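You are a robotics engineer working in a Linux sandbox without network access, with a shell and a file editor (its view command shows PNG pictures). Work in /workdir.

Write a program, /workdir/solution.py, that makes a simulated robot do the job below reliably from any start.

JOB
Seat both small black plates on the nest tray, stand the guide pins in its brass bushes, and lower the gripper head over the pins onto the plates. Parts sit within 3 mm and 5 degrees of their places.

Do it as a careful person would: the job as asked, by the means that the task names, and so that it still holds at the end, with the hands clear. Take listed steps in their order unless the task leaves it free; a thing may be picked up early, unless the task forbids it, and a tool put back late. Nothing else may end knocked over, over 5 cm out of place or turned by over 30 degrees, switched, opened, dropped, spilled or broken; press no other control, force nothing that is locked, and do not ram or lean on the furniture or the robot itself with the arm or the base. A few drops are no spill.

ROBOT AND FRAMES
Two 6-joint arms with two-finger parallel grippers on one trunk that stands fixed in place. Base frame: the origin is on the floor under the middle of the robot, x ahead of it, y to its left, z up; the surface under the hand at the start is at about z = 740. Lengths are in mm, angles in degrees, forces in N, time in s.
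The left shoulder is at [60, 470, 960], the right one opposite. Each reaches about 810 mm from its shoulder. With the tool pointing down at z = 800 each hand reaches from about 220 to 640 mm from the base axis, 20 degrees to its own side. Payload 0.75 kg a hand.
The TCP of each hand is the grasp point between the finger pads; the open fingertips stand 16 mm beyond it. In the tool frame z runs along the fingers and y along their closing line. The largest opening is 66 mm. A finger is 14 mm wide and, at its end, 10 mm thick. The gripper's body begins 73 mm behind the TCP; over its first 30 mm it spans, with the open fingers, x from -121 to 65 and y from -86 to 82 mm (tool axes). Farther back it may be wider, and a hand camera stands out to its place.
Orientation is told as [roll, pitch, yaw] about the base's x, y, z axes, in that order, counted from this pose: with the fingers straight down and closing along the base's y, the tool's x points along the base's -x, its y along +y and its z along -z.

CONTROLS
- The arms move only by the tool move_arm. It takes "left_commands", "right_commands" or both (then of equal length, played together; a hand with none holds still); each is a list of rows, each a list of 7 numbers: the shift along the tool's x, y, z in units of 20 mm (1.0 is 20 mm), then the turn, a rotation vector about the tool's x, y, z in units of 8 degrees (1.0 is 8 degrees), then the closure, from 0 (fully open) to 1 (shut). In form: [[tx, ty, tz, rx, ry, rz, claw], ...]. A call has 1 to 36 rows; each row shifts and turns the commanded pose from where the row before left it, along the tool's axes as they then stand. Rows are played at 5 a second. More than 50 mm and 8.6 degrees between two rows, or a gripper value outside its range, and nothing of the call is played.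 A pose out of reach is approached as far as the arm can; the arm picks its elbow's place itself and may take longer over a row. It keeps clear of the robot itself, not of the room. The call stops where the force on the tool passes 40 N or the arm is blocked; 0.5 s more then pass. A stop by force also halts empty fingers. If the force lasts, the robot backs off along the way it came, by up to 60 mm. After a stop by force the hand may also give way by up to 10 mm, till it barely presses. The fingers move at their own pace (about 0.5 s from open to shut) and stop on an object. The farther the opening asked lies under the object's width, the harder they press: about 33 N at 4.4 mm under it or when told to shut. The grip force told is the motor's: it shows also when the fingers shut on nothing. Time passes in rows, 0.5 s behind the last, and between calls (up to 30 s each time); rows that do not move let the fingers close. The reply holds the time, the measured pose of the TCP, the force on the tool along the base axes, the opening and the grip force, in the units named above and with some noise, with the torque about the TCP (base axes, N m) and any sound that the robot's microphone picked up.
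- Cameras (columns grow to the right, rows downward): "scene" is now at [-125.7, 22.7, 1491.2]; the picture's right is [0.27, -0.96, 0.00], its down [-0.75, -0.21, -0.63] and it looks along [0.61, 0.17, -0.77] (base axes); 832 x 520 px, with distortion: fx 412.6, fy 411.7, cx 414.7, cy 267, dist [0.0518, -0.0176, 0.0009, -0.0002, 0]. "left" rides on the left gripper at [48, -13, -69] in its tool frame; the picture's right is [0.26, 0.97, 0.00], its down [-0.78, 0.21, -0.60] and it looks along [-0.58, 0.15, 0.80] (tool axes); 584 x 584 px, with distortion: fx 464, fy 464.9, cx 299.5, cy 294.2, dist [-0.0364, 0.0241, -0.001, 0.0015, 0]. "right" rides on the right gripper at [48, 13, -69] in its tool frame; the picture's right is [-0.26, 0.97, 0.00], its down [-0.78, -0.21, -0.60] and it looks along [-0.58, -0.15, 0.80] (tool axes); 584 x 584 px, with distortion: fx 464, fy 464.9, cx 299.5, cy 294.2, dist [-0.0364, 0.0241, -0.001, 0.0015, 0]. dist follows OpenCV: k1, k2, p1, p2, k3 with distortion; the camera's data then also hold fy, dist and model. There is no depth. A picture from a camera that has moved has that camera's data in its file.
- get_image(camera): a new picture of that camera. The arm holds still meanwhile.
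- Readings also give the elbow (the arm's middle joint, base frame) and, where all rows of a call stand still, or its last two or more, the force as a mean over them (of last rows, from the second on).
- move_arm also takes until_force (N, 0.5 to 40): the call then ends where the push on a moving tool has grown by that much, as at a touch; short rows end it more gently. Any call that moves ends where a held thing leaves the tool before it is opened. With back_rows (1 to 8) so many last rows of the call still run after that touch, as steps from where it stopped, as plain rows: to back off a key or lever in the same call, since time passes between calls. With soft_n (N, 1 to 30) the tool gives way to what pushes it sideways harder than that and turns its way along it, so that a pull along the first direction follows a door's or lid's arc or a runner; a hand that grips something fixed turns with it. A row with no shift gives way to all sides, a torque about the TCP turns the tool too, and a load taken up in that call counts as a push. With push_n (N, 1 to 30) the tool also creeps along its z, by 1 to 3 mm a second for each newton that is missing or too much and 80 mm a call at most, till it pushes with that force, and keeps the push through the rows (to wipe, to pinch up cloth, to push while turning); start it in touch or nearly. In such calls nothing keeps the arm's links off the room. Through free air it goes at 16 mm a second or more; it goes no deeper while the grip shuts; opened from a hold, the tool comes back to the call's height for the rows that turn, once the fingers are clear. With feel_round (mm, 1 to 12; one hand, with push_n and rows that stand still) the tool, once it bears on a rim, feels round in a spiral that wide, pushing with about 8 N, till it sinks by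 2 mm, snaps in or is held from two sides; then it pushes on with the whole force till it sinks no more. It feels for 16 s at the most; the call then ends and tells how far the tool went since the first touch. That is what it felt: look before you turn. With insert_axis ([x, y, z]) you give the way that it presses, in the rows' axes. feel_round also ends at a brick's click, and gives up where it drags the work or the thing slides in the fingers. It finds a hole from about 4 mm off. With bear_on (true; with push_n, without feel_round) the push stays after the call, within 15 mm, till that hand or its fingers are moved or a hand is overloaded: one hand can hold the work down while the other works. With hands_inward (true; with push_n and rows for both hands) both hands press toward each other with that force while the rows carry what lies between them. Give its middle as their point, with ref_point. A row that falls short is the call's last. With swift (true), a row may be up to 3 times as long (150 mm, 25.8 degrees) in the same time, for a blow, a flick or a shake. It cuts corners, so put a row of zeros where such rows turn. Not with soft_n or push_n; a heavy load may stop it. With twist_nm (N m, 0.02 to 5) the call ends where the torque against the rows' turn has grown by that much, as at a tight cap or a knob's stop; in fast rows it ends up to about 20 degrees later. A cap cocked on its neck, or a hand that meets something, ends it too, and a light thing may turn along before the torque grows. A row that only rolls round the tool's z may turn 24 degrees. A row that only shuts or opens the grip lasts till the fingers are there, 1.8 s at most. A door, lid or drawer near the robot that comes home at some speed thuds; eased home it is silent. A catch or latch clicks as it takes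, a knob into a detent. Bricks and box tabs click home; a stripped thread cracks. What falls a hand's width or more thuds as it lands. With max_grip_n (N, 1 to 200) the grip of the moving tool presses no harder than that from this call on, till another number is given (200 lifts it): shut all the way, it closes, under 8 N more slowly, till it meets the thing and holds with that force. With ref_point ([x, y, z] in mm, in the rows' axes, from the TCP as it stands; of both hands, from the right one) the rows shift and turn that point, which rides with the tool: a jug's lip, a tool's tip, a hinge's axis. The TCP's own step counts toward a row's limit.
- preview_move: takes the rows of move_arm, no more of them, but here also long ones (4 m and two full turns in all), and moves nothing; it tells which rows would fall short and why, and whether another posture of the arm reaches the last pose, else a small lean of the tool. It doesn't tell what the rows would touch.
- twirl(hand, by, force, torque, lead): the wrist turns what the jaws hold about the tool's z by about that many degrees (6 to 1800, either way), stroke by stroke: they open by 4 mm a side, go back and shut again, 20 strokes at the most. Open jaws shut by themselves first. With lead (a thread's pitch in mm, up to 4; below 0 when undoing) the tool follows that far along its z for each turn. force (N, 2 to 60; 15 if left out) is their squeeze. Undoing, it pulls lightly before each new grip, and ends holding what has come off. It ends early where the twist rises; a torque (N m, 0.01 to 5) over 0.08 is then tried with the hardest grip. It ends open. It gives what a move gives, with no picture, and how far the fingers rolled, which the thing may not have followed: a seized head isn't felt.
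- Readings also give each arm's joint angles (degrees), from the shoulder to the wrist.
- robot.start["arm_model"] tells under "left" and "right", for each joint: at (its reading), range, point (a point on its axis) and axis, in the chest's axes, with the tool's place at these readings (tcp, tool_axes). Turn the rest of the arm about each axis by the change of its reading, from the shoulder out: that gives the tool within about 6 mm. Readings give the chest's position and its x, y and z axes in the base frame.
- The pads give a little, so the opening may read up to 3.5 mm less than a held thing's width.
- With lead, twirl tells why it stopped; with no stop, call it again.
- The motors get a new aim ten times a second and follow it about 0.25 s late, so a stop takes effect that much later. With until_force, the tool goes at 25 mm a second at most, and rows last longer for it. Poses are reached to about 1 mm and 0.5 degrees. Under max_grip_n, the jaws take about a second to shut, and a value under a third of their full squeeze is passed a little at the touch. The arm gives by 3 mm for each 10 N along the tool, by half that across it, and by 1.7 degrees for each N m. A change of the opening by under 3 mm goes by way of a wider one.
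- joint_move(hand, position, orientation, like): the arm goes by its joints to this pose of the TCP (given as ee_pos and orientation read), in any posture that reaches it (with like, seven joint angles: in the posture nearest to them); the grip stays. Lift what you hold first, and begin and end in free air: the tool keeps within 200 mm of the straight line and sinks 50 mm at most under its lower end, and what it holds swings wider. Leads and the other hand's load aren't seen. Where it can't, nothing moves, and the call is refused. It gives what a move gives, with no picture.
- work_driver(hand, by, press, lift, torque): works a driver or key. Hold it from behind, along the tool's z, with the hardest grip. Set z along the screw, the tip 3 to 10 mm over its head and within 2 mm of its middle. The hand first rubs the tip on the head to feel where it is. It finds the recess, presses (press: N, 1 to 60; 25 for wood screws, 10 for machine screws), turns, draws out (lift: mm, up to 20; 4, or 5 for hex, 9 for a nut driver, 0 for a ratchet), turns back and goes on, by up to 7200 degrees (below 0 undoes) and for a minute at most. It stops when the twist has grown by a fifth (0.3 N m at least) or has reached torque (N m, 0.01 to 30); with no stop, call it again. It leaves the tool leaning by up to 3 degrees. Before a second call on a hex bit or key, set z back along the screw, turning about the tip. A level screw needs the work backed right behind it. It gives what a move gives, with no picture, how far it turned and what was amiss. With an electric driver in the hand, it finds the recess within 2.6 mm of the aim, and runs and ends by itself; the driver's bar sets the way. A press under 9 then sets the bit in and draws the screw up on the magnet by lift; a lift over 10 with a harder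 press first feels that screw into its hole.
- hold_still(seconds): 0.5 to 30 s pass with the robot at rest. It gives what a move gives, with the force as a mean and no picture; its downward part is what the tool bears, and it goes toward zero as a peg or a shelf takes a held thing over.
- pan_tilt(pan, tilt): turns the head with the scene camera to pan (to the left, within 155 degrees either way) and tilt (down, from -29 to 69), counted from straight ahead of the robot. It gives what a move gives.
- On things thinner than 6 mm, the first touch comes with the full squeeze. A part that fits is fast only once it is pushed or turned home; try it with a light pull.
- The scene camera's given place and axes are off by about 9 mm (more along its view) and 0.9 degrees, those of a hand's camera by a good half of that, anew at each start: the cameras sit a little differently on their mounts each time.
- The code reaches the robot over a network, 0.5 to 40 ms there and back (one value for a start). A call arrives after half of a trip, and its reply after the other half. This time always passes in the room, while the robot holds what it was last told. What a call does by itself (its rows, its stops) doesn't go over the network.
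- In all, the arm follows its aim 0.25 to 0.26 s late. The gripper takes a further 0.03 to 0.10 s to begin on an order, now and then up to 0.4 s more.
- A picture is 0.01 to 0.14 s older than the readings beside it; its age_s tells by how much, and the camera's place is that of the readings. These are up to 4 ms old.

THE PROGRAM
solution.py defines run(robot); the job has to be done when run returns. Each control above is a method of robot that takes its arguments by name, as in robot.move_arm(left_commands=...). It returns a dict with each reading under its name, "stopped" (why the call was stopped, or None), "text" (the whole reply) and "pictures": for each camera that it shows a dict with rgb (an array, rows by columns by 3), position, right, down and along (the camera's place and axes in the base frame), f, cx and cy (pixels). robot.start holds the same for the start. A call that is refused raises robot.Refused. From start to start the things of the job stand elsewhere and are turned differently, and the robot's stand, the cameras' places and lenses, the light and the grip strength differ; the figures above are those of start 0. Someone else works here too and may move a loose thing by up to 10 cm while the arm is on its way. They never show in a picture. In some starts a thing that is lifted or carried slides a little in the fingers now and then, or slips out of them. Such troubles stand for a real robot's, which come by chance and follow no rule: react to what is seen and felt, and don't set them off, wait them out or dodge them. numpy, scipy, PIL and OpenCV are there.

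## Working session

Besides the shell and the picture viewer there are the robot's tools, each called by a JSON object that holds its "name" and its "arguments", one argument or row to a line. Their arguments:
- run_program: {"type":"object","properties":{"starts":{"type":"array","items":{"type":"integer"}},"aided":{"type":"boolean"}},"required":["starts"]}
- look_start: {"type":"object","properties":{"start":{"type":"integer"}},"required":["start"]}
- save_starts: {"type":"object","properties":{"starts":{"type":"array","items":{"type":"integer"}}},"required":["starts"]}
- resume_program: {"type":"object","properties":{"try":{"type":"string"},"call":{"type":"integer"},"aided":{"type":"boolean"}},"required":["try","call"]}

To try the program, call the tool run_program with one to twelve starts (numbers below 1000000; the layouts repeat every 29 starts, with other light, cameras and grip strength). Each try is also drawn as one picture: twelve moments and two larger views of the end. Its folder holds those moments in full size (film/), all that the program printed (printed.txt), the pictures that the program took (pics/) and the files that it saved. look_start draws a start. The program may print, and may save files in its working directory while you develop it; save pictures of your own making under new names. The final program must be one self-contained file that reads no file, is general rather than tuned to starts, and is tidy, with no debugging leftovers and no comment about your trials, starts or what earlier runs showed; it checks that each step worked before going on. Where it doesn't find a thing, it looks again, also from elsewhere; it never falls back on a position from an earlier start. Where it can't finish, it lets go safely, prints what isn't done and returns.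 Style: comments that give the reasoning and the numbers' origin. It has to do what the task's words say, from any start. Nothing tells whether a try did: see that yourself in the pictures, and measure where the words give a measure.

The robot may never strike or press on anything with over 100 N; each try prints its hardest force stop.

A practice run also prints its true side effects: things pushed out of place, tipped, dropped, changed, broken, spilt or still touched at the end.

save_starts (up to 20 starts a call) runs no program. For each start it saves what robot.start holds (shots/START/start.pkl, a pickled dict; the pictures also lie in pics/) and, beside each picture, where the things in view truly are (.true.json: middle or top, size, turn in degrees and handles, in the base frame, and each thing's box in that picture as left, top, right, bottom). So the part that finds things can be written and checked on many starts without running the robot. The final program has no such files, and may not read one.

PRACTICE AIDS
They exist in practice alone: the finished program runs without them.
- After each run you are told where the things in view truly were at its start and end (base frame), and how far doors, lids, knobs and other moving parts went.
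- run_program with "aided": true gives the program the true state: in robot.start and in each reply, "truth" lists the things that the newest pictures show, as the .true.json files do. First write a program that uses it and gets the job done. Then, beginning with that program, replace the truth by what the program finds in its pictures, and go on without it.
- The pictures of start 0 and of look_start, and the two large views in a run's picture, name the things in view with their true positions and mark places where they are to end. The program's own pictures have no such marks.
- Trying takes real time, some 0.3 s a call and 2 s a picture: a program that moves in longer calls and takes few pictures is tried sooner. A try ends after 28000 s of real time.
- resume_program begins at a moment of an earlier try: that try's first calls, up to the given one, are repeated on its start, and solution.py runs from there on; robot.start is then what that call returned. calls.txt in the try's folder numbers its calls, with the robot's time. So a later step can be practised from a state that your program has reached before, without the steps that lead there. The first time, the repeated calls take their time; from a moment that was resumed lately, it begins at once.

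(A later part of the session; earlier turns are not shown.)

```bash
cd /workdir && cat src/10_geom.py src/12_shapes.py src/14_things.py src/16_vision.py
```

```text
import collections
import contextlib
import copy
import functools
import heapq
import itertools
import math

import cv2
import numpy as np
from scipy.optimize import least_squares
from scipy.spatial import ConvexHull
from scipy.spatial.transform import Rotation

TABLE = 740.0  # height of the bench top, from the task
UP = np.array([0.0, 0.0, 1.0])


class GiveUp(Exception):
    """The job can't be finished."""


class Mishap(Exception):
    """A step went wrong in a way that a fresh look and another try may mend."""


# ---------------------------------------------------------------- poses (4x4, mm and degrees)

def unit(v):
    return v / (np.linalg.norm(v, axis=-1, keepdims=True) + 1e-12)


def pose(rotation=np.eye(3), place=(0, 0, 0)):
    T = np.eye(4)
    T[:3, :3], T[:3, 3] = rotation, place
    return T


def shift(x, y=0.0, z=0.0):
    return pose(place=x if np.ndim(x) else (x, y, z))


def turn(x, y=0.0, z=0.0):
    """The pose of a rotation vector."""
    return pose(cv2.Rodrigues(np.radians(np.array(x if np.ndim(x) else (x, y, z), float)))[0])


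def nudge(x):
    """The pose of six numbers: a shift and a rotation vector."""
    T = turn(x[3:6])
    T[:3, 3] = x[:3]
    return T


def numbers(T):
    """The inverse of nudge."""
    return np.r_[T[:3, 3], np.degrees(Rotation.from_matrix(T[:3, :3]).as_rotvec())]


def inverse(T):
    return pose(T[:3, :3].T, -T[:3, :3].T @ T[:3, 3])


def carry(T, points):
    return np.asarray(points, float) @ T[:3, :3].T + T[:3, 3]


def angle(a, b):
    return float(np.degrees(np.arccos(np.clip(unit(a) @ unit(b), -1, 1))))


def heading(v):
    return float(np.degrees(np.arctan2(v[1], v[0])))


def gap(A, B):
    """Distance and angle between two poses."""
    d = numbers(inverse(A) @ B)
    return np.linalg.norm(d[:3]), np.linalg.norm(d[3:])


def aimed(T, axis):
    """T turned the shortest way, about its origin, so that its z runs along axis."""
    return pose(turn(unit(np.cross(T[:3, 2], axis)) * angle(T[:3, 2], axis))[:3, :3] @ T[:3, :3], T[:3, 3])


def tool_axes(azimuth, lean=0.0, roll=0.0):
    """Fingers down, then leaning toward azimuth; the hand camera is on the trailing side."""
    return turn(0, 0, azimuth) @ turn(0, -lean, 0) @ turn(roll, 0, 0) @ turn(0, 180, 0)


def about_z(a):
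    return np.array([[math.cos(a), -math.sin(a), 0], [math.sin(a), math.cos(a), 0], [0, 0, 1]])


def about_y(a):
    return np.array([[math.cos(a), 0, math.sin(a)], [0, 1, 0], [-math.sin(a), 0, math.cos(a)]])


# ---------------------------------------------------------------- shapes

class Solid:
    """A convex body. Its planes tell what lies inside it and what it hides."""
    rims = ()

    def __init__(self, corners):
        self.corners = np.array(corners, float)
        self.planes = np.unique(ConvexHull(self.corners).equations.round(5), axis=0)

    def uprights(self, eye):
        return np.zeros((0, 3))

    def hides(self, eye, points, margin):
        """Whether the body, grown by margin, stands between the eye and each point."""
        at_eye = self.planes[:, :3] @ eye + self.planes[:, 3] - margin
        rate = (points - eye) @ self.planes[:, :3].T + 1e-9
        crossing = -at_eye / rate
        enters = np.where(rate < 0, crossing, 0).max(1)
        return enters < np.where(rate > 0, crossing, 1).min(1, initial=1)


def outline(length, width, radius, spacing):
    """Points round a rectangle with rounded corners, and the direction of the line at each."""
    points, tangents = [], []
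    for quarter in range(4):
        a, b = np.array((length, width)[::-1 if quarter % 2 else 1]) / 2
        count = int(np.ceil(2 * (b - radius) / spacing))
        side = [(a, ((i + 0.5) / count * 2 - 1) * (b - radius), np.pi / 2) for i in range(count)]
        count = max(int(np.ceil(radius * np.pi / 2 / spacing)), 3) if radius else 0
        arc = [(a - radius * (1 - np.cos(w)), b - radius * (1 - np.sin(w)), w + np.pi / 2)
               for w in (np.arange(count) + 0.5) / max(count, 1) * np.pi / 2]
        R = about_z(quarter * np.pi / 2)
        points += [R @ (x, y, 0) for x, y, _ in side + arc]
        tangents += [R @ (np.cos(w), np.sin(w), 0) for _, _, w in side + arc]
    return np.array(points), np.array(tangents)


class Prism(Solid):
    """An upright box, rounded box or cylinder. rims says which of its bottom and top edges show."""

    def __init__(self, length, width, radius, bottom, top, x=0.0, y=0.0, rims="bottom top", spacing=5.0):
        self.radius = radius
        self.axes = np.array([(x + sx * (length / 2 - radius), y + sy * (width / 2 - radius), 0)
                              for sx, sy in ((1, 1), (-1, 1), (-1, -1), (1, -1))])
        arcs = [(axis, np.radians(90 * i + w)) for i, axis in enumerate(self.axes) for w in (0, 30, 60, 90)]
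        super().__init__(np.unique([axis + (radius * np.cos(w), radius * np.sin(w), z)
                                    for axis, w in arcs for z in (bottom, top)], axis=0))
        points, tangents = outline(length, width, radius, spacing)
        self.rims = [(points + (x, y, z), tangents) for name, z in (("bottom", bottom), ("top", top)) if name in rims]
        count = int((top - bottom) / spacing + 0.3)
        self.heights = bottom + (np.arange(count) + 0.5) / max(count, 1) * (top - bottom)

    def uprights(self, eye):
        """Points on the upright edges: sharp corners, or where the line of sight grazes round ones."""
        feet = list(self.axes) if not self.radius else []
        for quarter, axis in enumerate(self.axes if self.radius else []):
            away = (eye - axis)[:2]
            spread = np.degrees(np.arccos(min(self.radius / (np.linalg.norm(away) + 1e-6), 1)))
            for w in (heading(away) + spread, heading(away) - spread):
                if w % 360 // 90 == quarter:
                    feet.append(axis + about_z(np.radians(w)) @ (self.radius, 0, 0))
        return np.array([foot + UP * z for foot in feet for z in self.heights]).reshape(-1, 3)


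def cylinder(diameter, bottom, top, x=0.0, y=0.0, **options):
    return Prism(diameter, diameter, diameter / 2, bottom, top, x, y, **options)


def mark(length, width, radius, z, x=0.0, y=0.0, spacing=5.0):
    """A level outline on a surface: a bore's mouth, a change of colour or a drawn line."""
    points, tangents = outline(length, width, radius, spacing)
    return points + (x, y, z), tangents


def segment(a, b, count):
    a, b = np.array(a, float), np.array(b, float)
    return np.linspace(a, b, count + 2)[1:-1], np.tile(unit(b - a), (count, 1))


def lattice(low, high, spacing):
    """Points that fill a box."""
    steps = [np.linspace(a, b, int(np.ceil(abs(b - a) / spacing)) + 1) for a, b in zip(low, high)]
    return np.array(list(itertools.product(*steps)))


class Shape:
    """A thing as prisms, with further edges (marks), thin dark lines and blank points on it.

    From below it may look like another shape.
    """

    def __init__(self, name, solids, marks=(), lines=(), blank=np.zeros((0, 3)), underside=None):
        self.name, self.solids, self.blank, self.underside = name, solids, blank, underside
        curves = [rim for solid in solids for rim in solid.rims] + list(marks) + list(lines)
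        self.points, self.tangents = (np.vstack(part) for part in zip(*curves))
        self.is_line = np.arange(len(self.points)) >= len(self.points) - sum(len(p) for p, _ in lines)
        self.corners = np.vstack([solid.corners for solid in solids])
        self.middle = (self.corners.min(0) + self.corners.max(0)) / 2
        self.cloud = np.vstack([lattice(solid.corners.min(0), solid.corners.max(0), 9) for solid in solids])

    def distance(self, points):
        """About how far the nearest of these points is from the shape."""
        return min((points @ solid.planes[:, :3].T + solid.planes[:, 3]).max(1).min() for solid in self.solids)

    def hides(self, eye, points, margin):
        return np.any([solid.hides(eye, points, margin) for solid in self.solids], axis=0)

    def facing(self, eye):
        return self.underside if self.underside and eye[2] < 0 else self

    def edges(self, eye):
        """The edge points that can be seen from eye, their directions, and which are on lines."""
        uprights = np.vstack([solid.uprights(eye) for solid in self.solids])
        points = np.vstack([self.points, uprights])
        tangents = np.vstack([self.tangents, np.tile(UP, (len(uprights), 1))])
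        seen = ~self.hides(eye, points, -0.25)
        return points[seen], tangents[seen], np.r_[self.is_line, np.zeros(len(uprights), bool)][seen]


class Thing:
    """A shape at a pose."""

    def __init__(self, shape, T, score=0.0, support=0):
        self.shape, self.pose = shape, T
        self.score, self.support = score, support  # the share of its edge points that pictures bore out, of how many

    @property
    def middle(self):
        return carry(self.pose, self.shape.middle)

    @property
    def corners(self):
        return carry(self.pose, self.shape.corners)

    @property
    def cloud(self):
        return carry(self.pose, self.shape.cloud)

    def hides(self, eye, points, margin):
        back = inverse(self.pose)
        return self.shape.hides(carry(back, eye), carry(back, points), margin)


# The things of the job, measured in pictures from several sides. Each stands on its z = 0.
NEST_Y, BUSH_Y, BUSH_TOP = 32.0, 84.0, 34.0
TRAY = Shape(
    "tray",
    [Prism(114.5, 199.2, 0, 0, 13.5, rims="top", spacing=8)]
    + [Prism(89, 43.5, 5, 13.5, 28, y=y, rims="", spacing=99) for y in (-NEST_Y, NEST_Y)]
    + [Prism(85, 38.8, 4, 28, 31.3, y=y, rims="top") for y in (-NEST_Y, NEST_Y)]
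    + [cylinder(20.2, 13.5, BUSH_TOP, y=y, rims="top", spacing=3) for y in (-BUSH_Y, BUSH_Y)],
    marks=[mark(5.8, 5.8, 2.9, 31.3, y=y) for y in (-NEST_Y, NEST_Y)]
    + [mark(13.6, 13.6, 6.8, BUSH_TOP, y=y) for y in (-BUSH_Y, BUSH_Y)],
    lines=[mark(75, 29, 3.5, 31.3, y=y) for y in (-NEST_Y, NEST_Y)])

# Black glass with a bright bevel, and hollow within a flat rim below. The sides mirror what is round them,
# so their far edge doesn't show.
PLATE = Shape(
    "plate", [Prism(92.3, 46.2, 6, 0, 6.8, rims="top", spacing=4), Prism(89.8, 43.6, 4.8, 6.8, 8, rims="top", spacing=4)],
    blank=lattice((-40, -17, 8), (40, 17, 8), 3),
    underside=Shape("plate", [Prism(92.3, 46.2, 6, 0, 6.8, rims="bottom", spacing=3)], [mark(87.3, 41.2, 3.5, 0, spacing=9)],
                    blank=lattice((-36, -13, 3), (36, 13, 3), 3)))
FLIP = shift(0, 0, 8) @ turn(180, 0, 0)  # turns a plate over in its own place
PIN_LENGTH = 94.0
PIN_SLIDE = 44.0  # so much of it stands out behind the pads, so it can slide as far and still be held
# Both ends taper over 3 mm. They tell where along its axis the pin is, so they get many points.
PIN = Shape("pin", [cylinder(12, 3.2, PIN_LENGTH - 3.2, spacing=3), cylinder(8.4, 0, PIN_LENGTH, rims="", spacing=199)],
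            marks=[mark(8.4, 8.4, 4.2, z, spacing=1.5) for z in (0, PIN_LENGTH)])
BLOCK = Shape("pin block", [Prism(100, 40, 0, 0, 25)])
HOLES = [shift(x, 0, 5) for x in (-25, 25)]  # where the pins stand in it
# A beam with a bush at each end, two cups bolted under it, and a block with a knob on top.
BEAM_Z, GRIP_Z = 34.0, 61.0  # the beam's underside, and the block's middle
HEAD = Shape(
    "head",
    [Prism(196, 29.8, 0, BEAM_Z, 41.7, spacing=6), Prism(43.8, 39.8, 0, 41.7, 79.8), cylinder(33.7, 79.8, 90.8, rims="top")]
    + [cylinder(21, 41.7, 53.6, x, rims="top", spacing=3) for x in (-BUSH_Y, BUSH_Y)]
    + [cylinder(21.6, 0, 2.5, x, rims="bottom", spacing=3) for x in (-NEST_Y, NEST_Y)]
    + [cylinder(12, 2.5, 47, x, rims="", spacing=99) for x in (-NEST_Y, NEST_Y)]
    + [cylinder(6, 47, 53, x, rims="", spacing=99) for x in (-NEST_Y, NEST_Y)],
    marks=[mark(14.7, 14.7, 7.35, 53.6, x) for x in (-BUSH_Y, BUSH_Y)]
    + [mark(15.7, 15.7, 7.85, BEAM_Z, x) for x in (-BUSH_Y, BUSH_Y)])
# Other loose things on the bench, which the hands have to miss.
STAND = Shape("stand", [Prism(140, 48, 0, 0, 5, rims="top")] + [Prism(16, 40, 0, 5, 42, x, rims="top") for x in (-58, 58)])
REST = Shape("rest", [Prism(150, 75, 0, 0, 4, rims="top")] + [Prism(150, 7.6, 0, 4, 16, y=y, rims="top") for y in (-28, 28)])
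CASE = Shape("case", [Prism(98, 52, 0, 0, 16)])
# Where the parts belong in the tray's frame, in the order of the job.
# A plate is hollow and drops over its nest's boss onto the ledge; a pin stands on the tray's base.
PLACES = {PLATE: [shift(0, y, 28) for y in (NEST_Y, -NEST_Y)], PIN: [shift(0, y, 13.5) for y in (BUSH_Y, -BUSH_Y)],
          HEAD: [shift(0, 0, 36) @ turn(0, 0, 90)]}
WEIGHTS = {PLATE: 0.05, PIN: 0.08, HEAD: 0.44}  # kg, from the force readings


# ---------------------------------------------------------------- pictures

class View:
    """A picture with the lens's distortion taken out, and the pose of its camera."""

    def __init__(self, shot, camera):
        self.focal, self.centre = np.array([shot["f"], shot["fy"]]), np.array([shot["cx"], shot["cy"]])
        K = np.array([[shot["f"], 0, shot["cx"]], [0, shot["fy"], shot["cy"]], [0, 0, 1]])
        self.size = np.array(shot["rgb"].shape[1::-1])
        maps = cv2.initUndistortRectifyMap(K, np.array(shot["dist"], float), None, K, self.size, cv2.CV_32FC1)
        self.rgb = cv2.remap(shot["rgb"], *maps, cv2.INTER_CUBIC, borderMode=cv2.BORDER_REPLICATE)
        self.smooth = cv2.GaussianBlur(self.rgb.astype("f4"), (0, 0), 0.7)
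        self.camera = camera
        self.uncover()

    def at(self, camera):
        view = copy.copy(self)
        view.camera = camera
        return view

    def busy(self):
        """Where there is print, an edge or colour. What a plate mirrors is blurred and grey, and stays under half of this."""
        sharp = np.abs(cv2.Laplacian(cv2.GaussianBlur(self.smooth.mean(2), (0, 0), 0.7), cv2.CV_32F)) > 2
        return sharp | (np.ptp(self.smooth, axis=2) > 0.25 * self.smooth.max(2) + 8)

    def uncover(self):
        self.clear = np.zeros(self.size[::-1], "u1")  # where the picture isn't covered by a hand
        self.clear[4:-4, 4:-4] = 1

    def cover(self, corners, margin=7):
        """Blank out a convex body, given by its corners in the camera's frame."""
        near = 4.0
        front, back = corners[corners[:, 2] >= near], corners[corners[:, 2] < near]
        cuts = [a + (b - a) * (a[2] - near) / (a[2] - b[2]) for a in front for b in back]
        if len(front):
            hull = cv2.convexHull(self.project(np.array([*front, *cuts]), np.eye(4)).round().astype("i4"))
            cv2.fillConvexPoly(self.clear, hull, 0)
            cv2.polylines(self.clear, [hull], True, 0, 2 * margin)

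    def project(self, points, to_camera=None):
        p = carry(inverse(self.camera) if to_camera is None else to_camera, points)
        return p[..., :2] / np.maximum(p[..., 2:], 1) * self.focal + self.centre

    def rays(self, pixels):
        flat = (np.asarray(pixels, float) - self.centre) / self.focal
        return np.concatenate([flat, np.ones_like(flat[..., :1])], -1) @ self.camera[:3, :3].T

    def shows(self, pixels):
        u, v = np.moveaxis(np.clip(pixels.round(), 0, self.size - 1).astype(int), -1, 0)
        return self.clear[v, u] > 0

    def colours(self, pixels):
        return cv2.remap(self.smooth, np.atleast_3d(pixels).astype("f4"), None, cv2.INTER_LINEAR)

    def seek(self, pixels, normals, is_line, reach):
        """The clearest edges (or dark lines) along each pixel's normal: how far off, and how clear (0 to 1)."""
        steps = np.arange(-reach - 2.5, reach + 2.6, 0.5)
        track = pixels[:, None] + normals[:, None] * steps[:, None]
        along = (normals[:, ::-1] * (-1, 1))[:, None]
        profile = sum(self.colours(track + k * along) for k in (-1, 0, 1)) / 3
        grey = profile.mean(2)
        contrast = np.linalg.norm(profile[:, 5:-3] - profile[:, 3:-5], axis=2)
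        groove = np.minimum(grey[:, 8:], grey[:, :-8]) / 2 + (grey[:, 8:] + grey[:, :-8]) / 4 - grey[:, 4:-4]
        strength = np.where(is_line[:, None], groove, contrast)
        before, at, after = strength[:, :-2], strength[:, 1:-1], strength[:, 2:]
        peaks = np.where((at >= before) & (at > after) & (at > FAINTEST_EDGE), at, 0)
        offsets = steps[5:-5] + (before - after) / np.minimum(before - 2 * at + after, -1e-6) / 4
        best = np.arange(len(pixels))[:, None], np.argsort(-peaks)[:, :4]
        return np.clip(offsets[best], -reach, reach), peaks[best] / (peaks[best] + 2 * FAINTEST_EDGE)

    def in_sight(self, points, to_camera, others, margin=0.0):
        """The pixels of a shape's points, and which of them no hand or other thing hides."""
        pixels = self.project(points, to_camera)
        seen = self.shows(pixels)
        for other in others if seen.any() else ():
            seen &= ~other.hides(self.camera[:3, 3], carry(self.camera @ to_camera, points), margin)
        return pixels, seen

    def marred(self, shape, to_camera, others):
        """For each of a shape's blank points in sight, whether it is busy in the picture."""
        pixels, seen = self.in_sight(shape.facing(inverse(to_camera)[:3, 3]).blank, to_camera, others, 3.0)
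        return self.busy[tuple(pixels[seen].round().astype(int).T[::-1])]

    def match(self, shape, to_camera, reach, others=()):
        """A shape's edge points in sight, their pixels and normals, and the edges seen near each."""
        eye = inverse(to_camera)[:3, 3]
        points, tangents, is_line = shape.facing(eye).edges(eye)
        pixels, seen = self.in_sight(points, to_camera, others)
        points, pixels = points[seen], pixels[seen]
        normals = unit(self.project(points + 0.1 * tangents[seen], to_camera) - pixels)[:, ::-1] * (1, -1)
        edges = self.seek(pixels, normals, is_line[seen], reach) if seen.any() else np.zeros((2, 0, 4))
        return points, pixels, normals, *edges


FAINTEST_EDGE = 4.0  # grey levels over a pixel; the cameras' grain stays under this once smoothed


def fit(shape, views, placed, spread, reaches, others=()):
    """Pull a shape's edges onto those in the views. Returns the best numbers x and their covariance.

    placed(x) gives the shape's pose in each camera, and x is expected to be zero within spread.
    Edges are sought within each of the reaches (pixels) in turn. A bevel or a shadow puts a
    second edge beside the right one, so each round climbs from many starts and keeps the best.
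    """
    x, prior = np.zeros(len(spread)), np.diag(1 / np.array(spread, float) ** 2)
    starts = np.random.default_rng(0).normal(size=(24, len(x))) * np.linspace(0, 1.5, 24)[:, None] ** 0.5
    for reach in reaches:
        poses, parts = [placed(x + 1e-3 * e) for e in np.eye(len(x))], []
        for i, (view, T) in enumerate(zip(views, placed(x))):
            points, pixels, normals, offsets, clear = view.match(shape, T, reach, others)
            moved = np.array([view.project(points, p[i]) for p in poses]) - pixels
            parts.append([a[clear[:, 0] > 0] for a in ((moved * normals).sum(2).T / 1e-3, offsets, clear)])
        J, offsets, clear = (np.vstack(part).astype("f4") for part in zip(*parts))
        width, worth = max(reach / 5, 0.6), 0.2  # neighbouring points err alike: five are worth one
        scatter = np.linalg.inv(J.T @ J * len(x) / (len(J) + 1) / (0.4 * reach) ** 2 + prior)
        steps = starts @ np.linalg.cholesky(scatter).T
        climb = np.linalg.inv(0.7 * worth * J.T @ J / width ** 2 + prior)
        for _ in range(12):
            misses = (offsets.T[:, None] - steps.astype("f4") @ J.T) / np.float32(width)
            likely = clear.T[:, None] * np.exp(-0.5 * np.minimum(misses ** 2, 40))
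            total = likely.sum(0) + np.float32(0.15)  # a point may also have no edge of its own
            merit = worth * np.log(total).sum(1) - 0.5 * (x + steps) ** 2 @ prior.diagonal()
            steps = steps + (worth / width * ((likely * misses).sum(0) / total) @ J - (x + steps) @ prior) @ climb
        x = x + steps[merit.argmax()]
    weight = 1 - 0.15 / total[merit.argmax()]
    return x, np.linalg.inv(J.T @ (J * weight[:, None]) + prior)


def agreement(thing, views, others=()):
    """The share of a thing's edge points in sight that lie on an edge in the views, and their number.

    Blank points that are busy count against it: a nest or a case has much the outline of a plate,
    but a fifth of its face or more is busy.
    """
    hits, marred = [], []
    for view in views:
        to_camera = inverse(view.camera) @ thing.pose
        offsets, clear = view.match(thing.shape, to_camera, 2.0, others)[3:]
        hits += list(((np.abs(offsets) < 1) & (clear > 0)).any(1))
        marred += list(view.marred(thing.shape, to_camera, others))
    return sum(hits) / (len(hits) + 5) - 1.5 * sum(marred) / (len(marred) + 100), len(hits)


def refine(thing, views, reaches=(10, 5, 2.5), spread=(8, 8, 8, 8, 8, 8), others=()):
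    """The thing at the pose near its own that fits the views best.

    Of several views each may be aimed a little off, as the joint readings are rounded.
    """
    pivot, slack = shift(thing.middle), [0.15, 0.15] * len(views) if len(views) > 1 else []

    def moved(x):
        return pivot @ nudge(x) @ inverse(pivot) @ thing.pose

    def cameras(x):
        return [view.camera @ turn(*x[6 + 2 * i:8 + 2 * i], 0) if slack else view.camera for i, view in enumerate(views)]

    x, _ = fit(thing.shape, views, lambda x: [inverse(camera) @ moved(x) for camera in cameras(x)],
               [*spread, *slack], reaches, others)
    found = Thing(thing.shape, moved(x))
    found.score, found.support = agreement(found, [view.at(camera) for view, camera in zip(views, cameras(x))], others)
    return found


class EdgeMap:
    """A grid over the bench: how well the views agree on a level edge, by direction, height and place.

    An edge in a picture may lie at any height along its line of sight, but only at its true
    height does it fall into the same cell from all sides.
    """
    CELL = np.array([3.0, 3.0, 4.0])
    DIRECTIONS = 16

    def __init__(self, views, low, high):
        self.low = np.array(low, float)
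        self.count = np.ceil((high - self.low) / self.CELL).astype(int) + 1
        nx, ny, nz = self.count
        centres = self.low + self.CELL * np.moveaxis(np.mgrid[:nx:2, :ny:2, :nz], 0, -1)
        total, seen = np.zeros((self.DIRECTIONS, nx, ny, nz), "f4"), np.full((nx, ny, nz), 0.8, "f4")
        for view in views:
            total += self.edges(view)
            seen += view.shows(view.project(centres)).repeat(2, 0).repeat(2, 1)[:nx, :ny]
        # Print and clutter have edges in all directions; taking off the mean keeps them from fitting anything.
        total = (total - total.mean(0)) / seen
        self.grid = np.ascontiguousarray(np.moveaxis(100 * total, 3, 1)).astype("i2")

    def edges(self, view):
        dx, dy = (cv2.Sobel(view.smooth, cv2.CV_32F, *order) for order in ((1, 0), (0, 1)))
        thin = cv2.Canny(dx.astype("i2"), dy.astype("i2"), 4 * FAINTEST_EDGE, 8 * FAINTEST_EDGE, L2gradient=True)
        v, u = np.nonzero(thin * view.clear)
        colour = (dx[v, u] ** 2 + dy[v, u] ** 2).argmax(1)
        pixels, tangents = np.c_[u, v], unit(np.c_[-dy[v, u, colour], dx[v, u, colour]])
        rays = view.rays(pixels)
        direction = self.direction(np.cross(np.cross(rays, view.rays(pixels + tangents)), UP))
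        eye, heights = view.camera[:3, 3], self.low[2] + self.CELL[2] * np.arange(self.count[2])
        length = (heights[:, None] - eye[2]) / np.minimum(rays[:, 2], -1e-3)
        cells = np.round((eye + length[..., None] * rays - self.low) / self.CELL).astype(int)
        inside = ((cells >= 0) & (cells < self.count)).all(2) & (length > 0)
        hits = np.zeros((self.DIRECTIONS, *self.count), "u1")
        hits[(np.broadcast_to(direction, inside.shape)[inside], *cells[inside].T)] = 100
        flat = hits.reshape(-1, *self.count[1:])
        hits = np.maximum(flat, cv2.dilate(flat, np.ones((3, 3))) // 10 * 7).reshape(hits.shape)
        hits = np.maximum(hits, np.maximum(np.roll(hits, 1, 0), np.roll(hits, -1, 0)) // 10 * 7)
        return hits * np.float32(0.01)

    def direction(self, tangents):
        half_turns = np.arctan2(tangents[:, 1], tangents[:, 0]) / np.pi
        return np.round(half_turns * self.DIRECTIONS).astype(int) % self.DIRECTIONS

    def erase(self, thing):
        """Take out the edges of a thing that is known."""
        for solid in thing.shape.solids:
            cells = np.round((carry(thing.pose, solid.corners) - self.low) / self.CELL).astype("i4")
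            inside = cv2.fillConvexPoly(np.zeros(self.count[:2], "u1"), cv2.convexHull(cells[:, 1::-1].copy()), 1)
            self.grid[:, max(cells[:, 2].min() - 3, 0):cells[:, 2].max() + 1, cv2.dilate(inside, None) > 0] = 0

    def search(self, shape, rests, count, yaws=(0, 360), apart=12.0):
        """The likeliest poses of a shape, best first. rests are its poses but for x, y and yaw.

        Its edges count in four groups, one for each side, and all have to fit: else any long
        line, such as a mat's border, would pass for half a thing.
        """
        size = np.linalg.norm(shape.corners - shape.middle, axis=1).max()
        pad, (nx, ny, nz) = int(size / self.CELL[0]) + 2, self.count
        grid = np.pad(self.grid, ((0, 0), (0, 0), (pad, pad), (pad, pad)))
        best, which, tried = np.zeros((nx, ny), "f4"), np.zeros((nx, ny), int), []
        for rest in rests:
            rest = shift(-carry(rest, shape.middle) * (1, 1, 0)) @ rest
            points, tangents, _ = shape.edges(carry(inverse(rest), (0, 0, 3000)))
            points, tangents = carry(rest, points), tangents @ rest[:3, :3].T
            sides = np.where(np.abs(tangents[:, 0]) > 0.7, points[:, 1] > 0, 2 + (points[:, 0] > 0))
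            groups = [np.flatnonzero((sides == side) & (np.abs(tangents[:, 2]) < 0.5)) for side in range(4)]
            groups = [group[::len(group) // 22 + 1] for group in groups if len(group)]
            for yaw in np.arange(*yaws, np.degrees(1.6 * self.CELL[0] / size)):
                T, product = turn(0, 0, yaw), np.ones((nx, ny), "f4")
                cells = np.round((carry(T, points) - UP * self.low[2]) / self.CELL).astype(int) + (pad, pad, 0)
                directions = self.direction(tangents @ T[:3, :3].T)
                for group in groups:
                    total = np.zeros((nx, ny), "i2")
                    for (x, y, z), d in zip(cells[group].tolist(), directions[group].tolist()):
                        if 0 <= z < nz:
                            total += grid[d, z, x:x + nx, y:y + ny]
                    product *= np.maximum(total * np.float32(0.01 / len(group)), 0) + 0.03
                product **= 1 / len(groups)
                which[product > best] = len(tried)
                np.maximum(best, product, out=best)
                tried.append(T @ rest)
        found = []
        for _ in range(count):
            x, y = map(int, np.unravel_index(best.argmax(), best.shape))
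            place = shift(*(self.low + self.CELL * (x, y, 0))[:2])
            found.append(Thing(shape, place @ tried[which[x, y]], best[x, y]))
            cv2.circle(best, (y, x), int(apart / self.CELL[0]), 0, -1)
        return found
```

```bash
cd /workdir && cat src/17_gleam.py src/17z_find.py src/18_hand.py src/19_linkage.py src/20_arm.py
```

```text
# A pin mirrors what is round it, so away from the block and the bushes its outline hardly shows.
# But what faces upward mirrors the ceiling: a white disc on a pin that stands, a streak along one that lies.
# These are spots along its axis and what each counts. Unlike a rib or a mat's border, the streak ends with the pin.
DISC = np.array([(45.5, 1.0)] * 6)
STREAK = np.array([(z, 1.0) for z in range(-42, 43, 7)] + [(z, -2.0) for z in (-59, -52, 52, 59)])


def stands(pin):
    return abs(pin.pose[2, 2]) > 0.7


def propped(places, relief, standing):
    """The middles and axes of pins at these places (x, y, heading) when they rest on what is under them."""
    middles, level = places * (1, 1, 0), np.c_[np.cos(places[:, 2]), np.sin(places[:, 2]), np.zeros(len(places))]
    if standing:
        return middles + np.outer(relief.under(middles, 0) + PIN_LENGTH / 2, UP), level * 0 + UP
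    along, slopes = np.linspace(-44, 44, 23), np.linspace(-0.6, 0.6, 61)
    ground = relief.under(middles[:, None] + level[:, None] * along[:, None], 0) + 6
    heights = (ground[:, None] - np.outer(slopes, along)).max(2)  # it takes the slope at which its middle is lowest
    return middles + np.outer(heights.min(1), UP), unit(level + np.outer(slopes[heights.argmin(1)], UP))


def gleam(view, middles, axes, others):
    """For several poses of a pin, how much each spot in sight outshines both its flanks (0 to 1), and what it counts."""
    standing = axes[0, 2] == 1
    along, counts = (DISC if standing else STREAK).T
    spots = middles[:, None] + axes[:, None] * along[:, None] + (0 if standing else 3 * UP)
    if standing:
        across, inner = np.array([about_z(a)[0] for a in np.arange(6) * np.pi / 6]), (2.5, 4.3)
    else:
        across, inner = unit(np.cross(axes[:, None], spots - view.camera[:3, 3])), (1.0, 2.5)
    seen = view.in_sight(spots[0], inverse(view.camera), others)[1]
    colours = np.array([[view.colours(view.project(spots + side * r * across)) + 10 for r in (*inner, 7.0)]
                        for side in (-1, 1)])
    white, core = colours.min(-1), colours[:, :2].sum((0, 1))
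    ratio = white[:, :2].max(1).min(0) / white[:, 2].max(0)
    colourless = np.clip(10 * (core.min(-1) / core.max(-1) - 0.7), 0, 1)
    return (np.tanh(3 * np.log(np.maximum(ratio, 1))) * colourless)[:, seen], counts[seen]


def refine_pin(pin, views, others):
    """The pin at the place near its own where it gleams most, found by trying ever closer round the best."""
    rng, relief, spread = np.random.default_rng(0), Relief(others), np.array([5, 5, 0.08])
    best = first = np.r_[pin.middle[:2], np.radians(heading(pin.pose[:3, 2]))]
    for scale in 0.7 ** np.arange(8):
        tries = best + rng.normal(size=(150, 3)) * np.linspace(0, scale, 150)[:, None] ** 0.5 * spread
        middles, axes = propped(tries, relief, stands(pin))
        gleams, counts = map(np.hstack, zip(*(gleam(view, middles, axes, others) for view in views)))
        scores = gleams @ counts / (np.sum(counts > 0) + 1)
        i = np.argmax(scores - 0.01 * (((tries - first) / spread) ** 2).sum(1))
        best = tries[i]
    T = aimed(pose(pin.pose[:3, :3], middles[i]), axes[i] * np.sign(axes[i] @ pin.pose[:3, 2])) @ shift(-PIN.middle)
    return Thing(PIN, T, scores[i], len(counts) * (4 if stands(pin) else 2))


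def pin_guesses(views, low, high, others):
    """Poses of a pin, standing or lying, at which the views agree on something small and white."""
    relief, cell = Relief(others), 2.5
    places = np.moveaxis(np.mgrid[low[0]:high[0]:cell, low[1]:high[1]:cell, :1], 0, -1)[:, :, 0]
    ground = relief.under(places, 0)
    heights = np.array([ground + 92.5, ground + 9, relief.under(places, 24) + 5])  # standing, lying, and propped up
    total, seen = 0, 1.5
    for view in views:
        white = view.smooth.min(2) + 10
        ratio = white / cv2.morphologyEx(white, cv2.MORPH_OPEN, cv2.getStructuringElement(cv2.MORPH_ELLIPSE, (25, 25)))
        shine = cv2.GaussianBlur(np.tanh(2 * np.log(ratio)), (0, 0), 2.5) * view.clear
        pixels = np.clip(view.project(places + heights[..., None] * UP).round(), 0, view.size - 1).astype(int)
        total, seen = total + shine[pixels[..., 1], pixels[..., 0]], seen + view.clear[pixels[..., 1], pixels[..., 0]]
    shine, yaws = np.sqrt(total / seen), np.radians(np.arange(0, 180, 5))
    streaks = [sum(count * np.roll(shine[1:].max(0), np.round(along * about_z(yaw)[:2, 0] / cell).astype(int), (0, 1))
                   for along, count in STREAK) for yaw in yaws]
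    for merits, standing in ((shine[:1], True), (np.array(streaks), False)):
        for _ in range(8):
            i, x, y = np.unravel_index(merits.argmax(), merits.shape)
            middles, axes = propped(np.array([[*places[x, y, :2], yaws[i]]]), relief, standing)
            yield Thing(PIN, aimed(shift(middles[0]), axes[0]) @ shift(-PIN.middle))
            merits[:, max(x - 8, 0):x + 9, max(y - 8, 0):y + 9] = 0


# ---------------------------------------------------------------- finding things

def resting(shape, height, about_x=0.0, about_y=0.0):
    """A shape's pose with its middle at a height over the bench, and tilted."""
    return shift(0, 0, TABLE + height) @ turn(about_x, about_y, 0) @ shift(-shape.middle)


# How each thing may lie. A plate may be propped on a rib or a case by its end or by its side.
RESTS = {
    HEAD: [resting(HEAD, 45.4), resting(HEAD, 49, 0, 5), resting(HEAD, 53), resting(HEAD, 20, 90)],
    PLATE: [resting(PLATE, z) for z in (4, 20)] + [resting(PLATE, 12, 0, 11), resting(PLATE, 16, 0, 17),
                                                   resting(PLATE, 13, 21), resting(PLATE, 8, 8)],
    **{shape: [shift(0, 0, TABLE)] for shape in (BLOCK, CASE, REST, STAND)}}
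# And after a fall: anyhow on the tray or on other things.
ODD_RESTS = {
    HEAD: [resting(HEAD, z, *tilt) for z in (24, 32, 40, 50, 58) for tilt in ((90, 0), (70, 0), (110, 0), (90, 10), (90, -10))]
    + [resting(HEAD, z, *tilt) for z in (52, 60, 68, 76, 82) for tilt in ((0, 0), (0, 12), (20, 0))],
    PLATE: [resting(PLATE, z, *tilt) for z in range(12, 45, 4) for tilt in ((0, 0), (0, 10), (0, 22), (15, 0), (35, 0))]}


def grounded(thing):
    """The thing, raised if its fit has sunk it into the bench."""
    thing.pose = shift(0, 0, max(TABLE - thing.corners[:, 2].min(), 0)) @ thing.pose
    return thing


def homes(shape, things):
    """The poses in which these things house a part: its places on the tray, and for a pin the block's holes."""
    return ([tray.pose @ place for tray in things if tray.shape is TRAY for place in PLACES.get(shape, ())]
            + [block.pose @ hole for block in things if block.shape is BLOCK and shape is PIN for hole in HOLES])


def astray(thing, others):
    """Whether it is a pin that is neither in the block nor in a bush."""
    return thing.shape is PIN and all(np.linalg.norm(carry(home, PIN.middle) - thing.middle) > 10 for home in homes(PIN, others))


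def refit(thing, views, reaches, spread, others):
    """Like refine, but a pin that is astray is fitted by its gleam."""
    return refine_pin(thing, views, others) if astray(thing, others) else refine(thing, views, reaches, spread, others)


def either_way_up(thing, views, reaches, spread, others):
    """Like refit. A plate has one outline from both sides, so if it fits poorly it is tried the other way up.

    Taken for the wrong way up, a plate's top scores 0.07 less or worse, but its underside may score just as well.
    In doubt it stays as it was thought to be.
    """
    fits = [refit(thing, views, reaches, spread, others)]
    if thing.shape is PLATE and fits[0].score < 0.86:
        fits.append(refine(Thing(PLATE, thing.pose @ FLIP), views, reaches, spread, others))
    return max(fits, key=lambda found: found.score + 0.035 * (found.pose[2, 2] < 0) + 0.02 * (found is fits[0]))


def showing(thing, views, most=5):
    """The views that show a thing best: much of it, and from near."""
    shares = [view.shows(view.project(thing.corners)).mean() for view in views]
    worth = [share / np.linalg.norm(view.camera[:3, 3] - thing.middle) for share, view in zip(shares, views)]
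    return [views[i] for i in np.argsort(worth)[::-1] if shares[i] > 0.4][:most]


def find(guesses, views, others, doubted, least):
    """The thing that fits the views best, or None if no guess leads to one that scores at least so much.

    Real things score 0.7 to 0.98, and mistaken ones seldom over 0.6. It takes more where a mistake was made before,
    and in mid-air once the things to lie on are known: the stand's base looks like a plate.
    """
    best, ground = None, any(other.shape is STAND for other in others) and Relief(others)
    for guess in guesses:
        near = showing(guess, views)
        if least < 0.85 and near:
            spread = (6, 6, 4, 8, 8, 6) if guess.shape in PLACES else (6, 6, 1, 0.3, 0.3, 6)
            found = either_way_up(guess, near, (8, 4, 2), spread, others)
            sunk = min(other.shape.distance(carry(inverse(other.pose), found.cloud)) for other in others) < -5
            sights = unit(found.middle - [view.camera[:3, 3] for view in near])  # along these it can't be told from another
            same = [other for other in others + doubted if other.shape is guess.shape
                    and np.linalg.norm(np.cross(sights, other.middle - found.middle), axis=1).max() < 8]
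            afloat = ground and np.abs(found.cloud[:, 2] - ground.under(found.cloud, 2)).min() > 6
            merit = found.score - 0.12 * len(same) - 0.2 * afloat
            if merit > least and found.support > 80 and not sunk and all(other in doubted for other in same):
                best, least = found, merit
    return best


# ---------------------------------------------------------------- the hand, in the tool frame

OPENING = 66.0
FINGERTIP = 16.0
PAD = 7.5  # half a pad's width, from touching the bench with the hand leaning either way
THICKNESS = 10.0  # of a finger's end, from the task


def finger_section(z, width, side):
    """A finger's corners at one z. It is a wedge, measured in the hand cameras' pictures."""
    back = FINGERTIP - max(z, -40.0)
    return [(x, side * (width / 2 + y), z) for x in (-1.4 - 0.36 * back, 8.4 + 0.22 * back)
            for y in (0.0, 1.9 + 0.45 * back)]


def fingers(width):
    """The two fingers, with the edges that stand out against the bench in the hand's own pictures."""
    solids, edges = [], []
    for side in (1, -1):
        solids.append(Solid([c for z in (FINGERTIP, -40, -73) for c in finger_section(z, width, side)]))
        y, z = width / 2 - 0.15, FINGERTIP - 0.4
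        edges += [segment((8.4, side * y, z), (-1.4, side * y, z), 10),
                  segment((-1.4, side * y, z), (-12.2, side * (y + 3), z - 30), 25),
                  segment((8.4, side * (y + 1.9), z), (12.2, side * (y + 10.9), z - 20), 20)]
    return Shape("fingers", solids, edges), Shape("fingers' edges", [Solid(np.eye(4)[:, :3])], edges)


@functools.lru_cache
def finger_points(width):
    """Points all over both fingers, on their pads, and on the lobes at their roots."""
    sections = np.array([finger_section(z, width, side) for side in (1, -1) for z in (16, 13, 10, *range(6, -73, -6))])
    lobes = [lattice((34, side * width / 2, -62), (34, side * (width / 2 + 26), -38), 13) for side in (1, -1)]
    pads = [lattice((-PAD, side * width / 2, 4), (PAD, side * (width / 2 + THICKNESS), FINGERTIP), 5) for side in (1, -1)]
    return np.vstack([(sections + np.roll(sections, k, 1)).reshape(-1, 3) / 2 for k in range(3)] + lobes + pads)


# Within the spans that the task gives: the rail, the bracket on one side of it, the camera
# on the other, and the wrist behind them.
HAND_BOXES = [((-26, -86, -112), (26, 86, -73)), ((-121, -32, -150), (-26, 32, -95)),
              ((26, -28, -92), (67, 28, -58)), ((-40, -40, -235), (40, 40, -112))]
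HAND_POINTS = np.vstack([lattice(low, high, 18) for low, high in HAND_BOXES])


def camera_mount(side):
    """The hand camera, as given in the task."""
    s = 1 if side == "left" else -1
    axes = [[0.256 * s, -0.7758, -0.5768], [0.9667, 0.2055 * s, 0.1527 * s], [0.0, -0.5966, 0.8025]]
    return pose(Rotation.from_matrix(axes).as_matrix(), (48, -13 * s, -69))


# ---------------------------------------------------------------- an arm's kinematics
# Lengths and joint ranges are those of robot.start["arm_model"].

SHOULDER = {"left": np.array([60.0, 470.0, 960.0]), "right": np.array([60.0, -470.0, 960.0])}
UPPER_ARM, FOREARM, HAND = np.array([60.0, 0.0, 300.0]), 300.0, 199.7
# The ranges less a margin. The elbow is straight at 11 degrees and the wrist at 0: near these
# a small step of the tool takes a large one of the joints.
JOINT_MIN = np.array([-170, -100, 26, -120, 14, -170])
JOINT_MAX = np.array([170, 68, 168, 120, 122, 170])
# The mass (kg) that the upper arm, the forearm and the hand each carry at their end, for an arm of this build.
CARRIED = np.array([2.08, 1.21, 0.41])
# The shoulder holds any load, but raises only so much moment (kg m): briskly, surely if slowly, and at best.
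EASY_MOMENT, SURE_MOMENT, MOST_MOMENT = 1.05, 1.12, 1.2


class Linkage:
    """An arm and its camera as they truly are: as given, but for errors that differ at each start."""
    # The usual size of these errors: the shoulder's pose, the joints' zeros, the camera's mount.
    ERRORS = np.array([6, 2.5, 1.5, 0.25, 0.45, 0.01, 0.7, 0.5, 0.5, 2.5, 2.5, 2.5, 3, 3, 7, 0.4, 0.4, 0.4])

    def __init__(self, side):
        self.side = side
        # The arms mirror each other, so the joints that turn about a link count the other way on the left.
        self.sense = np.array([-1, 1, 1, -1, 1, -1]) if side == "left" else np.ones(6)
        self.given_mount = camera_mount(side)
        self.tune(np.zeros(18))

    def tune(self, errors):
        self.errors = errors
        self.base = shift(SHOULDER[self.side]) @ nudge(errors[:6])
        self.offsets = errors[6:12]
        self.mount = self.given_mount @ nudge(errors[12:])

    def links(self, q):
        """Elbow, wrist and tool pose at the true joint angles q."""
        a = np.radians(q) * self.sense
        R = self.base[:3, :3] @ about_z(a[0]) @ about_y(a[1])
        elbow = self.base[:3, 3] + R @ UPPER_ARM
        R = R @ about_y(a[2])
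        wrist = elbow + FOREARM * R[:, 2]
        R = R @ about_z(a[3]) @ about_y(a[4]) @ about_z(a[5])
        return elbow, wrist, pose(R, wrist + HAND * R[:, 2])

    def forward(self, q):
        return self.links(q)[2]

    def moment(self, q, load):
        """What the arm and its load (a thing in the tool frame, or None) weigh on the shoulder."""
        elbow, wrist, tool = self.links(q)
        links = np.diff([self.base[:3, 3], elbow, wrist, tool[:3, 3]], axis=0)
        lever = CARRIED @ links + (WEIGHTS[load.shape] * (carry(tool, load.middle) - self.base[:3, 3]) if load else 0)
        return lever[:2] @ unit((links[0] + links[1])[:2]) / 1000

    def eye(self, reading):
        """The camera's pose at these joint readings."""
        return self.forward(reading + self.offsets) @ self.mount

    def solve(self, T, slack=0.0):
        """True joint angles, elbow up, for a tool pose; None where it is out of comfortable reach."""
        x, y, z = ((T[:3, 3] - HAND * T[:3, 2] - self.base[:3, 3]) @ self.base[:3, :3]).tolist()
        d, upper, kink = math.hypot(x, y, z), math.hypot(*UPPER_ARM), math.atan2(UPPER_ARM[0], UPPER_ARM[2])
        if not 50 < d < upper + FOREARM:
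            return None
        waist = math.atan2(y, x)
        shoulder = math.acos(z / d) - math.acos((upper ** 2 + d ** 2 - FOREARM ** 2) / (2 * upper * d)) - kink
        elbow = math.pi + kink - math.acos((upper ** 2 + FOREARM ** 2 - d ** 2) / (2 * upper * FOREARM))
        M = (self.base[:3, :3] @ about_z(waist) @ about_y(shoulder + elbow)).T @ T[:3, :3]
        wrist = math.atan2(M[1, 2], M[0, 2]), math.acos(min(max(M[2, 2], -1), 1)), math.atan2(M[2, 1], -M[2, 0])
        q = np.degrees([waist, shoulder, elbow, *wrist]) * self.sense
        inside = (q - self.offsets >= JOINT_MIN - slack) & (q - self.offsets <= JOINT_MAX + slack)
        return q if inside.all() else None


# ---------------------------------------------------------------- moving an arm

# How far the arm's weight drags the shoulder and elbow below their aim.
SAG = np.array([0.0, 0.6, 0.35, 0.0, 0.0, 0.0])
# What a miss counts: sideways in full, height and tilt little, as things are set down by feel,
# and a degree of yaw what it makes at the head's bushes.
MISS_WEIGHTS = np.array([1.0, 1.0, 0.3, 0.6, 0.6, 1.5])
TOUCH = 10.0  # N: over what friction mostly puts into the force reading during a short move


class Arm(Linkage):
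    """One arm, moved in true poses."""

    def __init__(self, robot, side):
        super().__init__(side)
        self.robot, self.given = robot, Linkage(side)
        self.wound = np.zeros(6)  # how far each joint's aim is ahead of it, within the dead band
        self.claw = 0.0
        self.load = None  # what the hand holds, with its pose in the tool frame
        self.holding = 0.0  # the opening when it was gripped
        self.take(robot.start)

    def take(self, reply):
        self.stopped = reply["stopped"] or next((key for key in reply if "out of reach" in key), None)
        # The third of the seven joints is fixed. The angles are less noisy than the pose reading.
        self.reading = np.delete(np.array(reply[self.side + "_joint angles"], float), 2)
        self.width = reply[self.side + "_gripper_width"]
        self.force = np.array(reply[self.side + "_force"], float)  # DEV

    @property
    def q(self):
        return self.reading + self.offsets

    @property
    def tool(self):
        return self.forward(self.q)

    @property
    def cloud(self):
        """Points on the hand and its load."""
        return np.vstack([HAND_POINTS, finger_points(self.width)] + ([self.load.cloud] if self.load else []))

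    def lost(self):
        """Whether the fingers have shut on the place of what they held."""
        return self.load is not None and self.width < min(self.holding - 4, 6)

    def dead_band(self, q):
        """Half the play that friction gives each joint, from stepping the arm to and fro.

        The shoulder's grows with the load on it, and so with the hand's distance.
        """
        distance = np.linalg.norm((self.forward(q)[:3, 3] - SHOULDER[self.side])[:2])
        return np.array([0.12, 0.22 + 0.00105 * distance, 0.42, 0.1, 0.1, 0.1])

    def rest(self):
        """Wait till the joints stand still."""
        for _ in range(8):
            before = self.reading
            self.take(self.robot.hold_still(seconds=0.5))
            if np.abs(self.reading - before).max() < 0.15:
                return

    def send(self, rows, **options):
        self.take(self.robot.move_arm(**{self.side + "_commands": rows}, **options))

    def play(self, path, rest=1, **options):
        """Run through true joint angles. Each joint is aimed a dead band ahead, so that it follows.

        Rows count from the commanded pose, which is never told, so they are built as steps from
        where the arm is read to be. Returns False if the move was stopped.
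        """
        begin = last = self.q
        aim, rows = self.given.forward(self.reading + self.wound - SAG), []
        for q in path:
            band, shoulder = self.dead_band(q), (last + self.wound)[1]
            self.wound = np.clip(self.wound + 15 * (q - last), -band, band)
            goal = self.given.forward(q - self.offsets + self.wound - SAG)
            step = numbers(inverse(aim) @ goal)
            rise = (shoulder - (q + self.wound)[1]) / 0.4 if self.moment(last, self.load) > EASY_MOMENT else 0
            parts = int(max(np.linalg.norm(step[:3]) / 48, np.linalg.norm(step[3:]) / 8.4, rise)) + 1
            for i in range(parts):
                row = numbers(inverse(nudge(step * i / parts)) @ nudge(step * (i + 1) / parts))
                rows.append([*map(float, row / [20, 20, 20, 8, 8, 8]), self.claw])
            last, aim = q, goal
        rows += [[0.0] * 6 + [self.claw]] * rest
        for first in range(0, len(rows), 36):
            self.send(rows[first:first + 36], **options)
            if self.stopped:
                self.wound = np.zeros(6)
                return False
        if np.abs(last - begin).max() < 3:
            self.wound = np.clip(self.wound + last - self.q, -band, band)
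        return True

    def line(self, goal, step=25.0, **options):
        """Go straight to a pose, step mm a row."""
        here = self.tool
        spin = numbers(goal @ inverse(here))[3:]
        way = goal[:3, 3] - here[:3, 3]
        count = int(max(np.linalg.norm(way) / step, np.linalg.norm(spin) / 6)) + 1
        path = [self.solve(shift(here[:3, 3] + way * t) @ turn(spin * t) @ pose(here[:3, :3]), slack=8)
                for t in np.arange(1, count + 1) / count]
        if any(q is None for q in path):
            raise Mishap("a straight move leaves the %s arm's reach" % self.side)
        return self.play(path, **options)

    def lift(self, height):
        """Go straight up to a height. Where the shoulder is overloaded the elbow does it, and the hand tilts a little."""
        for _ in range(3):
            here, path = self.tool, [self.q]
            across = unit(np.cross(UP, here[:3, 3] - SHOULDER[self.side]))
            for z in np.linspace(here[2, 3], height, int(abs(height - here[2, 3]) / 8) + 2)[1:]:
                tilts = (self.solve(shift(*here[:2, 3], z) @ turn(across * tilt) @ pose(here[:3, :3]), slack=8)
                         for tilt in np.arange(0, 20, 0.25))
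                path += itertools.islice((q for q in tilts if q is not None and self.manages(path[-1], q)), 1)
            if height - here[2, 3] < 5 or len(path) == 1 or not self.play(path[1:]):
                return

    def withdraw(self, distance):
        """Back away along the fingers; where the reach ends, straight up."""
        here = self.tool
        way = (self.solve(here @ shift(0, 0, -back), slack=8) for back in np.arange(distance, 0, -10)[::-1])
        self.play(list(itertools.takewhile(lambda q: q is not None, way)) or [self.q])
        self.lift(here[2, 3] - distance * here[2, 2] - 5)

    def manages(self, begin, end, moment=SURE_MOMENT):
        """Whether the shoulder is strong enough for this small step."""
        return end[1] > begin[1] - 0.02 or self.moment(end, self.load) < moment

    def miss(self, q, goal, point):
        T = self.forward(q)
        return MISS_WEIGHTS * np.r_[carry(T, point) - carry(goal, point), numbers(T @ inverse(goal))[3:]]

    def correct(self, goal, point, **options):
        """One step toward a pose near by, for a point of the tool's frame.

        The big joints stick, so they are left alone when nearly right, and the wrist makes up for them.
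        """
        q, want = self.q, self.solve(goal, slack=8)
        if want is None:
            raise Mishap("a place lies beyond the %s arm's reach" % self.side)
        q = np.where(np.abs(want - q) > (0.12, 0.17, 0.22, 0, 0, 0), want, q)
        q[3:] = least_squares(lambda wrist: self.miss(np.r_[q[:3], wrist], goal, point), q[3:], max_nfev=4).x
        return self.play([q], **options)

    def settle(self, goal, point=(0, 0, 0), tolerance=0.8, tries=8):
        """Take out what friction left over."""
        for _ in range(tries):
            if np.linalg.norm(self.miss(self.q, goal, point)) < tolerance or not self.correct(goal, point):
                return

    def sink(self, goal, point=(0, 0, 0)):
        """Go down to a pose, or till something is in the way. Returns whether it has got there, or nearly.

        Friction too can stop the hand, so it tries harder as long as that brings it on.
        """
        for force in (TOUCH, 1.5 * TOUCH, 2 * TOUCH):
            before = carry(self.tool, point)[2]
            self.line(goal, step=4, until_force=force)
            height = carry(self.tool, point)[2]
            note('  sink', self.miss(self.q, goal, point) / MISS_WEIGHTS, self.force)  # DEV
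            if height < carry(goal, point)[2] + 3.5:
                return True
            if self.lost() or force > TOUCH and height > before - 1:
                break
        return False

    def feel(self, radius):
        """Press the load down lightly and feel round for its hole."""
        self.send([[0.0] * 6 + [self.claw]] * 3, push_n=5, feel_round=radius, insert_axis=(-self.tool[2, :3]).tolist())
        self.wound = np.zeros(6)

    def open(self, width, **options):
        self.claw = float(np.clip(1 - width / OPENING, 0, 1))
        self.send([[0.0] * 6 + [self.claw]] * 3, **options)

    def swing(self, q, step=40.0):
        """Go to the joint angles q, all joints together, starting and ending gently."""
        begin = self.q
        poses = [self.forward(begin + (q - begin) * t) for t in np.linspace(0, 1, 9)]
        length, turned = np.sum([gap(a, b) for a, b in zip(poses, poses[1:])], axis=0)
        count = int(max(length / step, turned / 7)) + 2
        pace = np.minimum(np.minimum(np.arange(count) + 1, count - np.arange(count)), 2.0)
        return self.play([begin + (q - begin) * t for t in np.cumsum(pace) / pace.sum()], rest=2)
```

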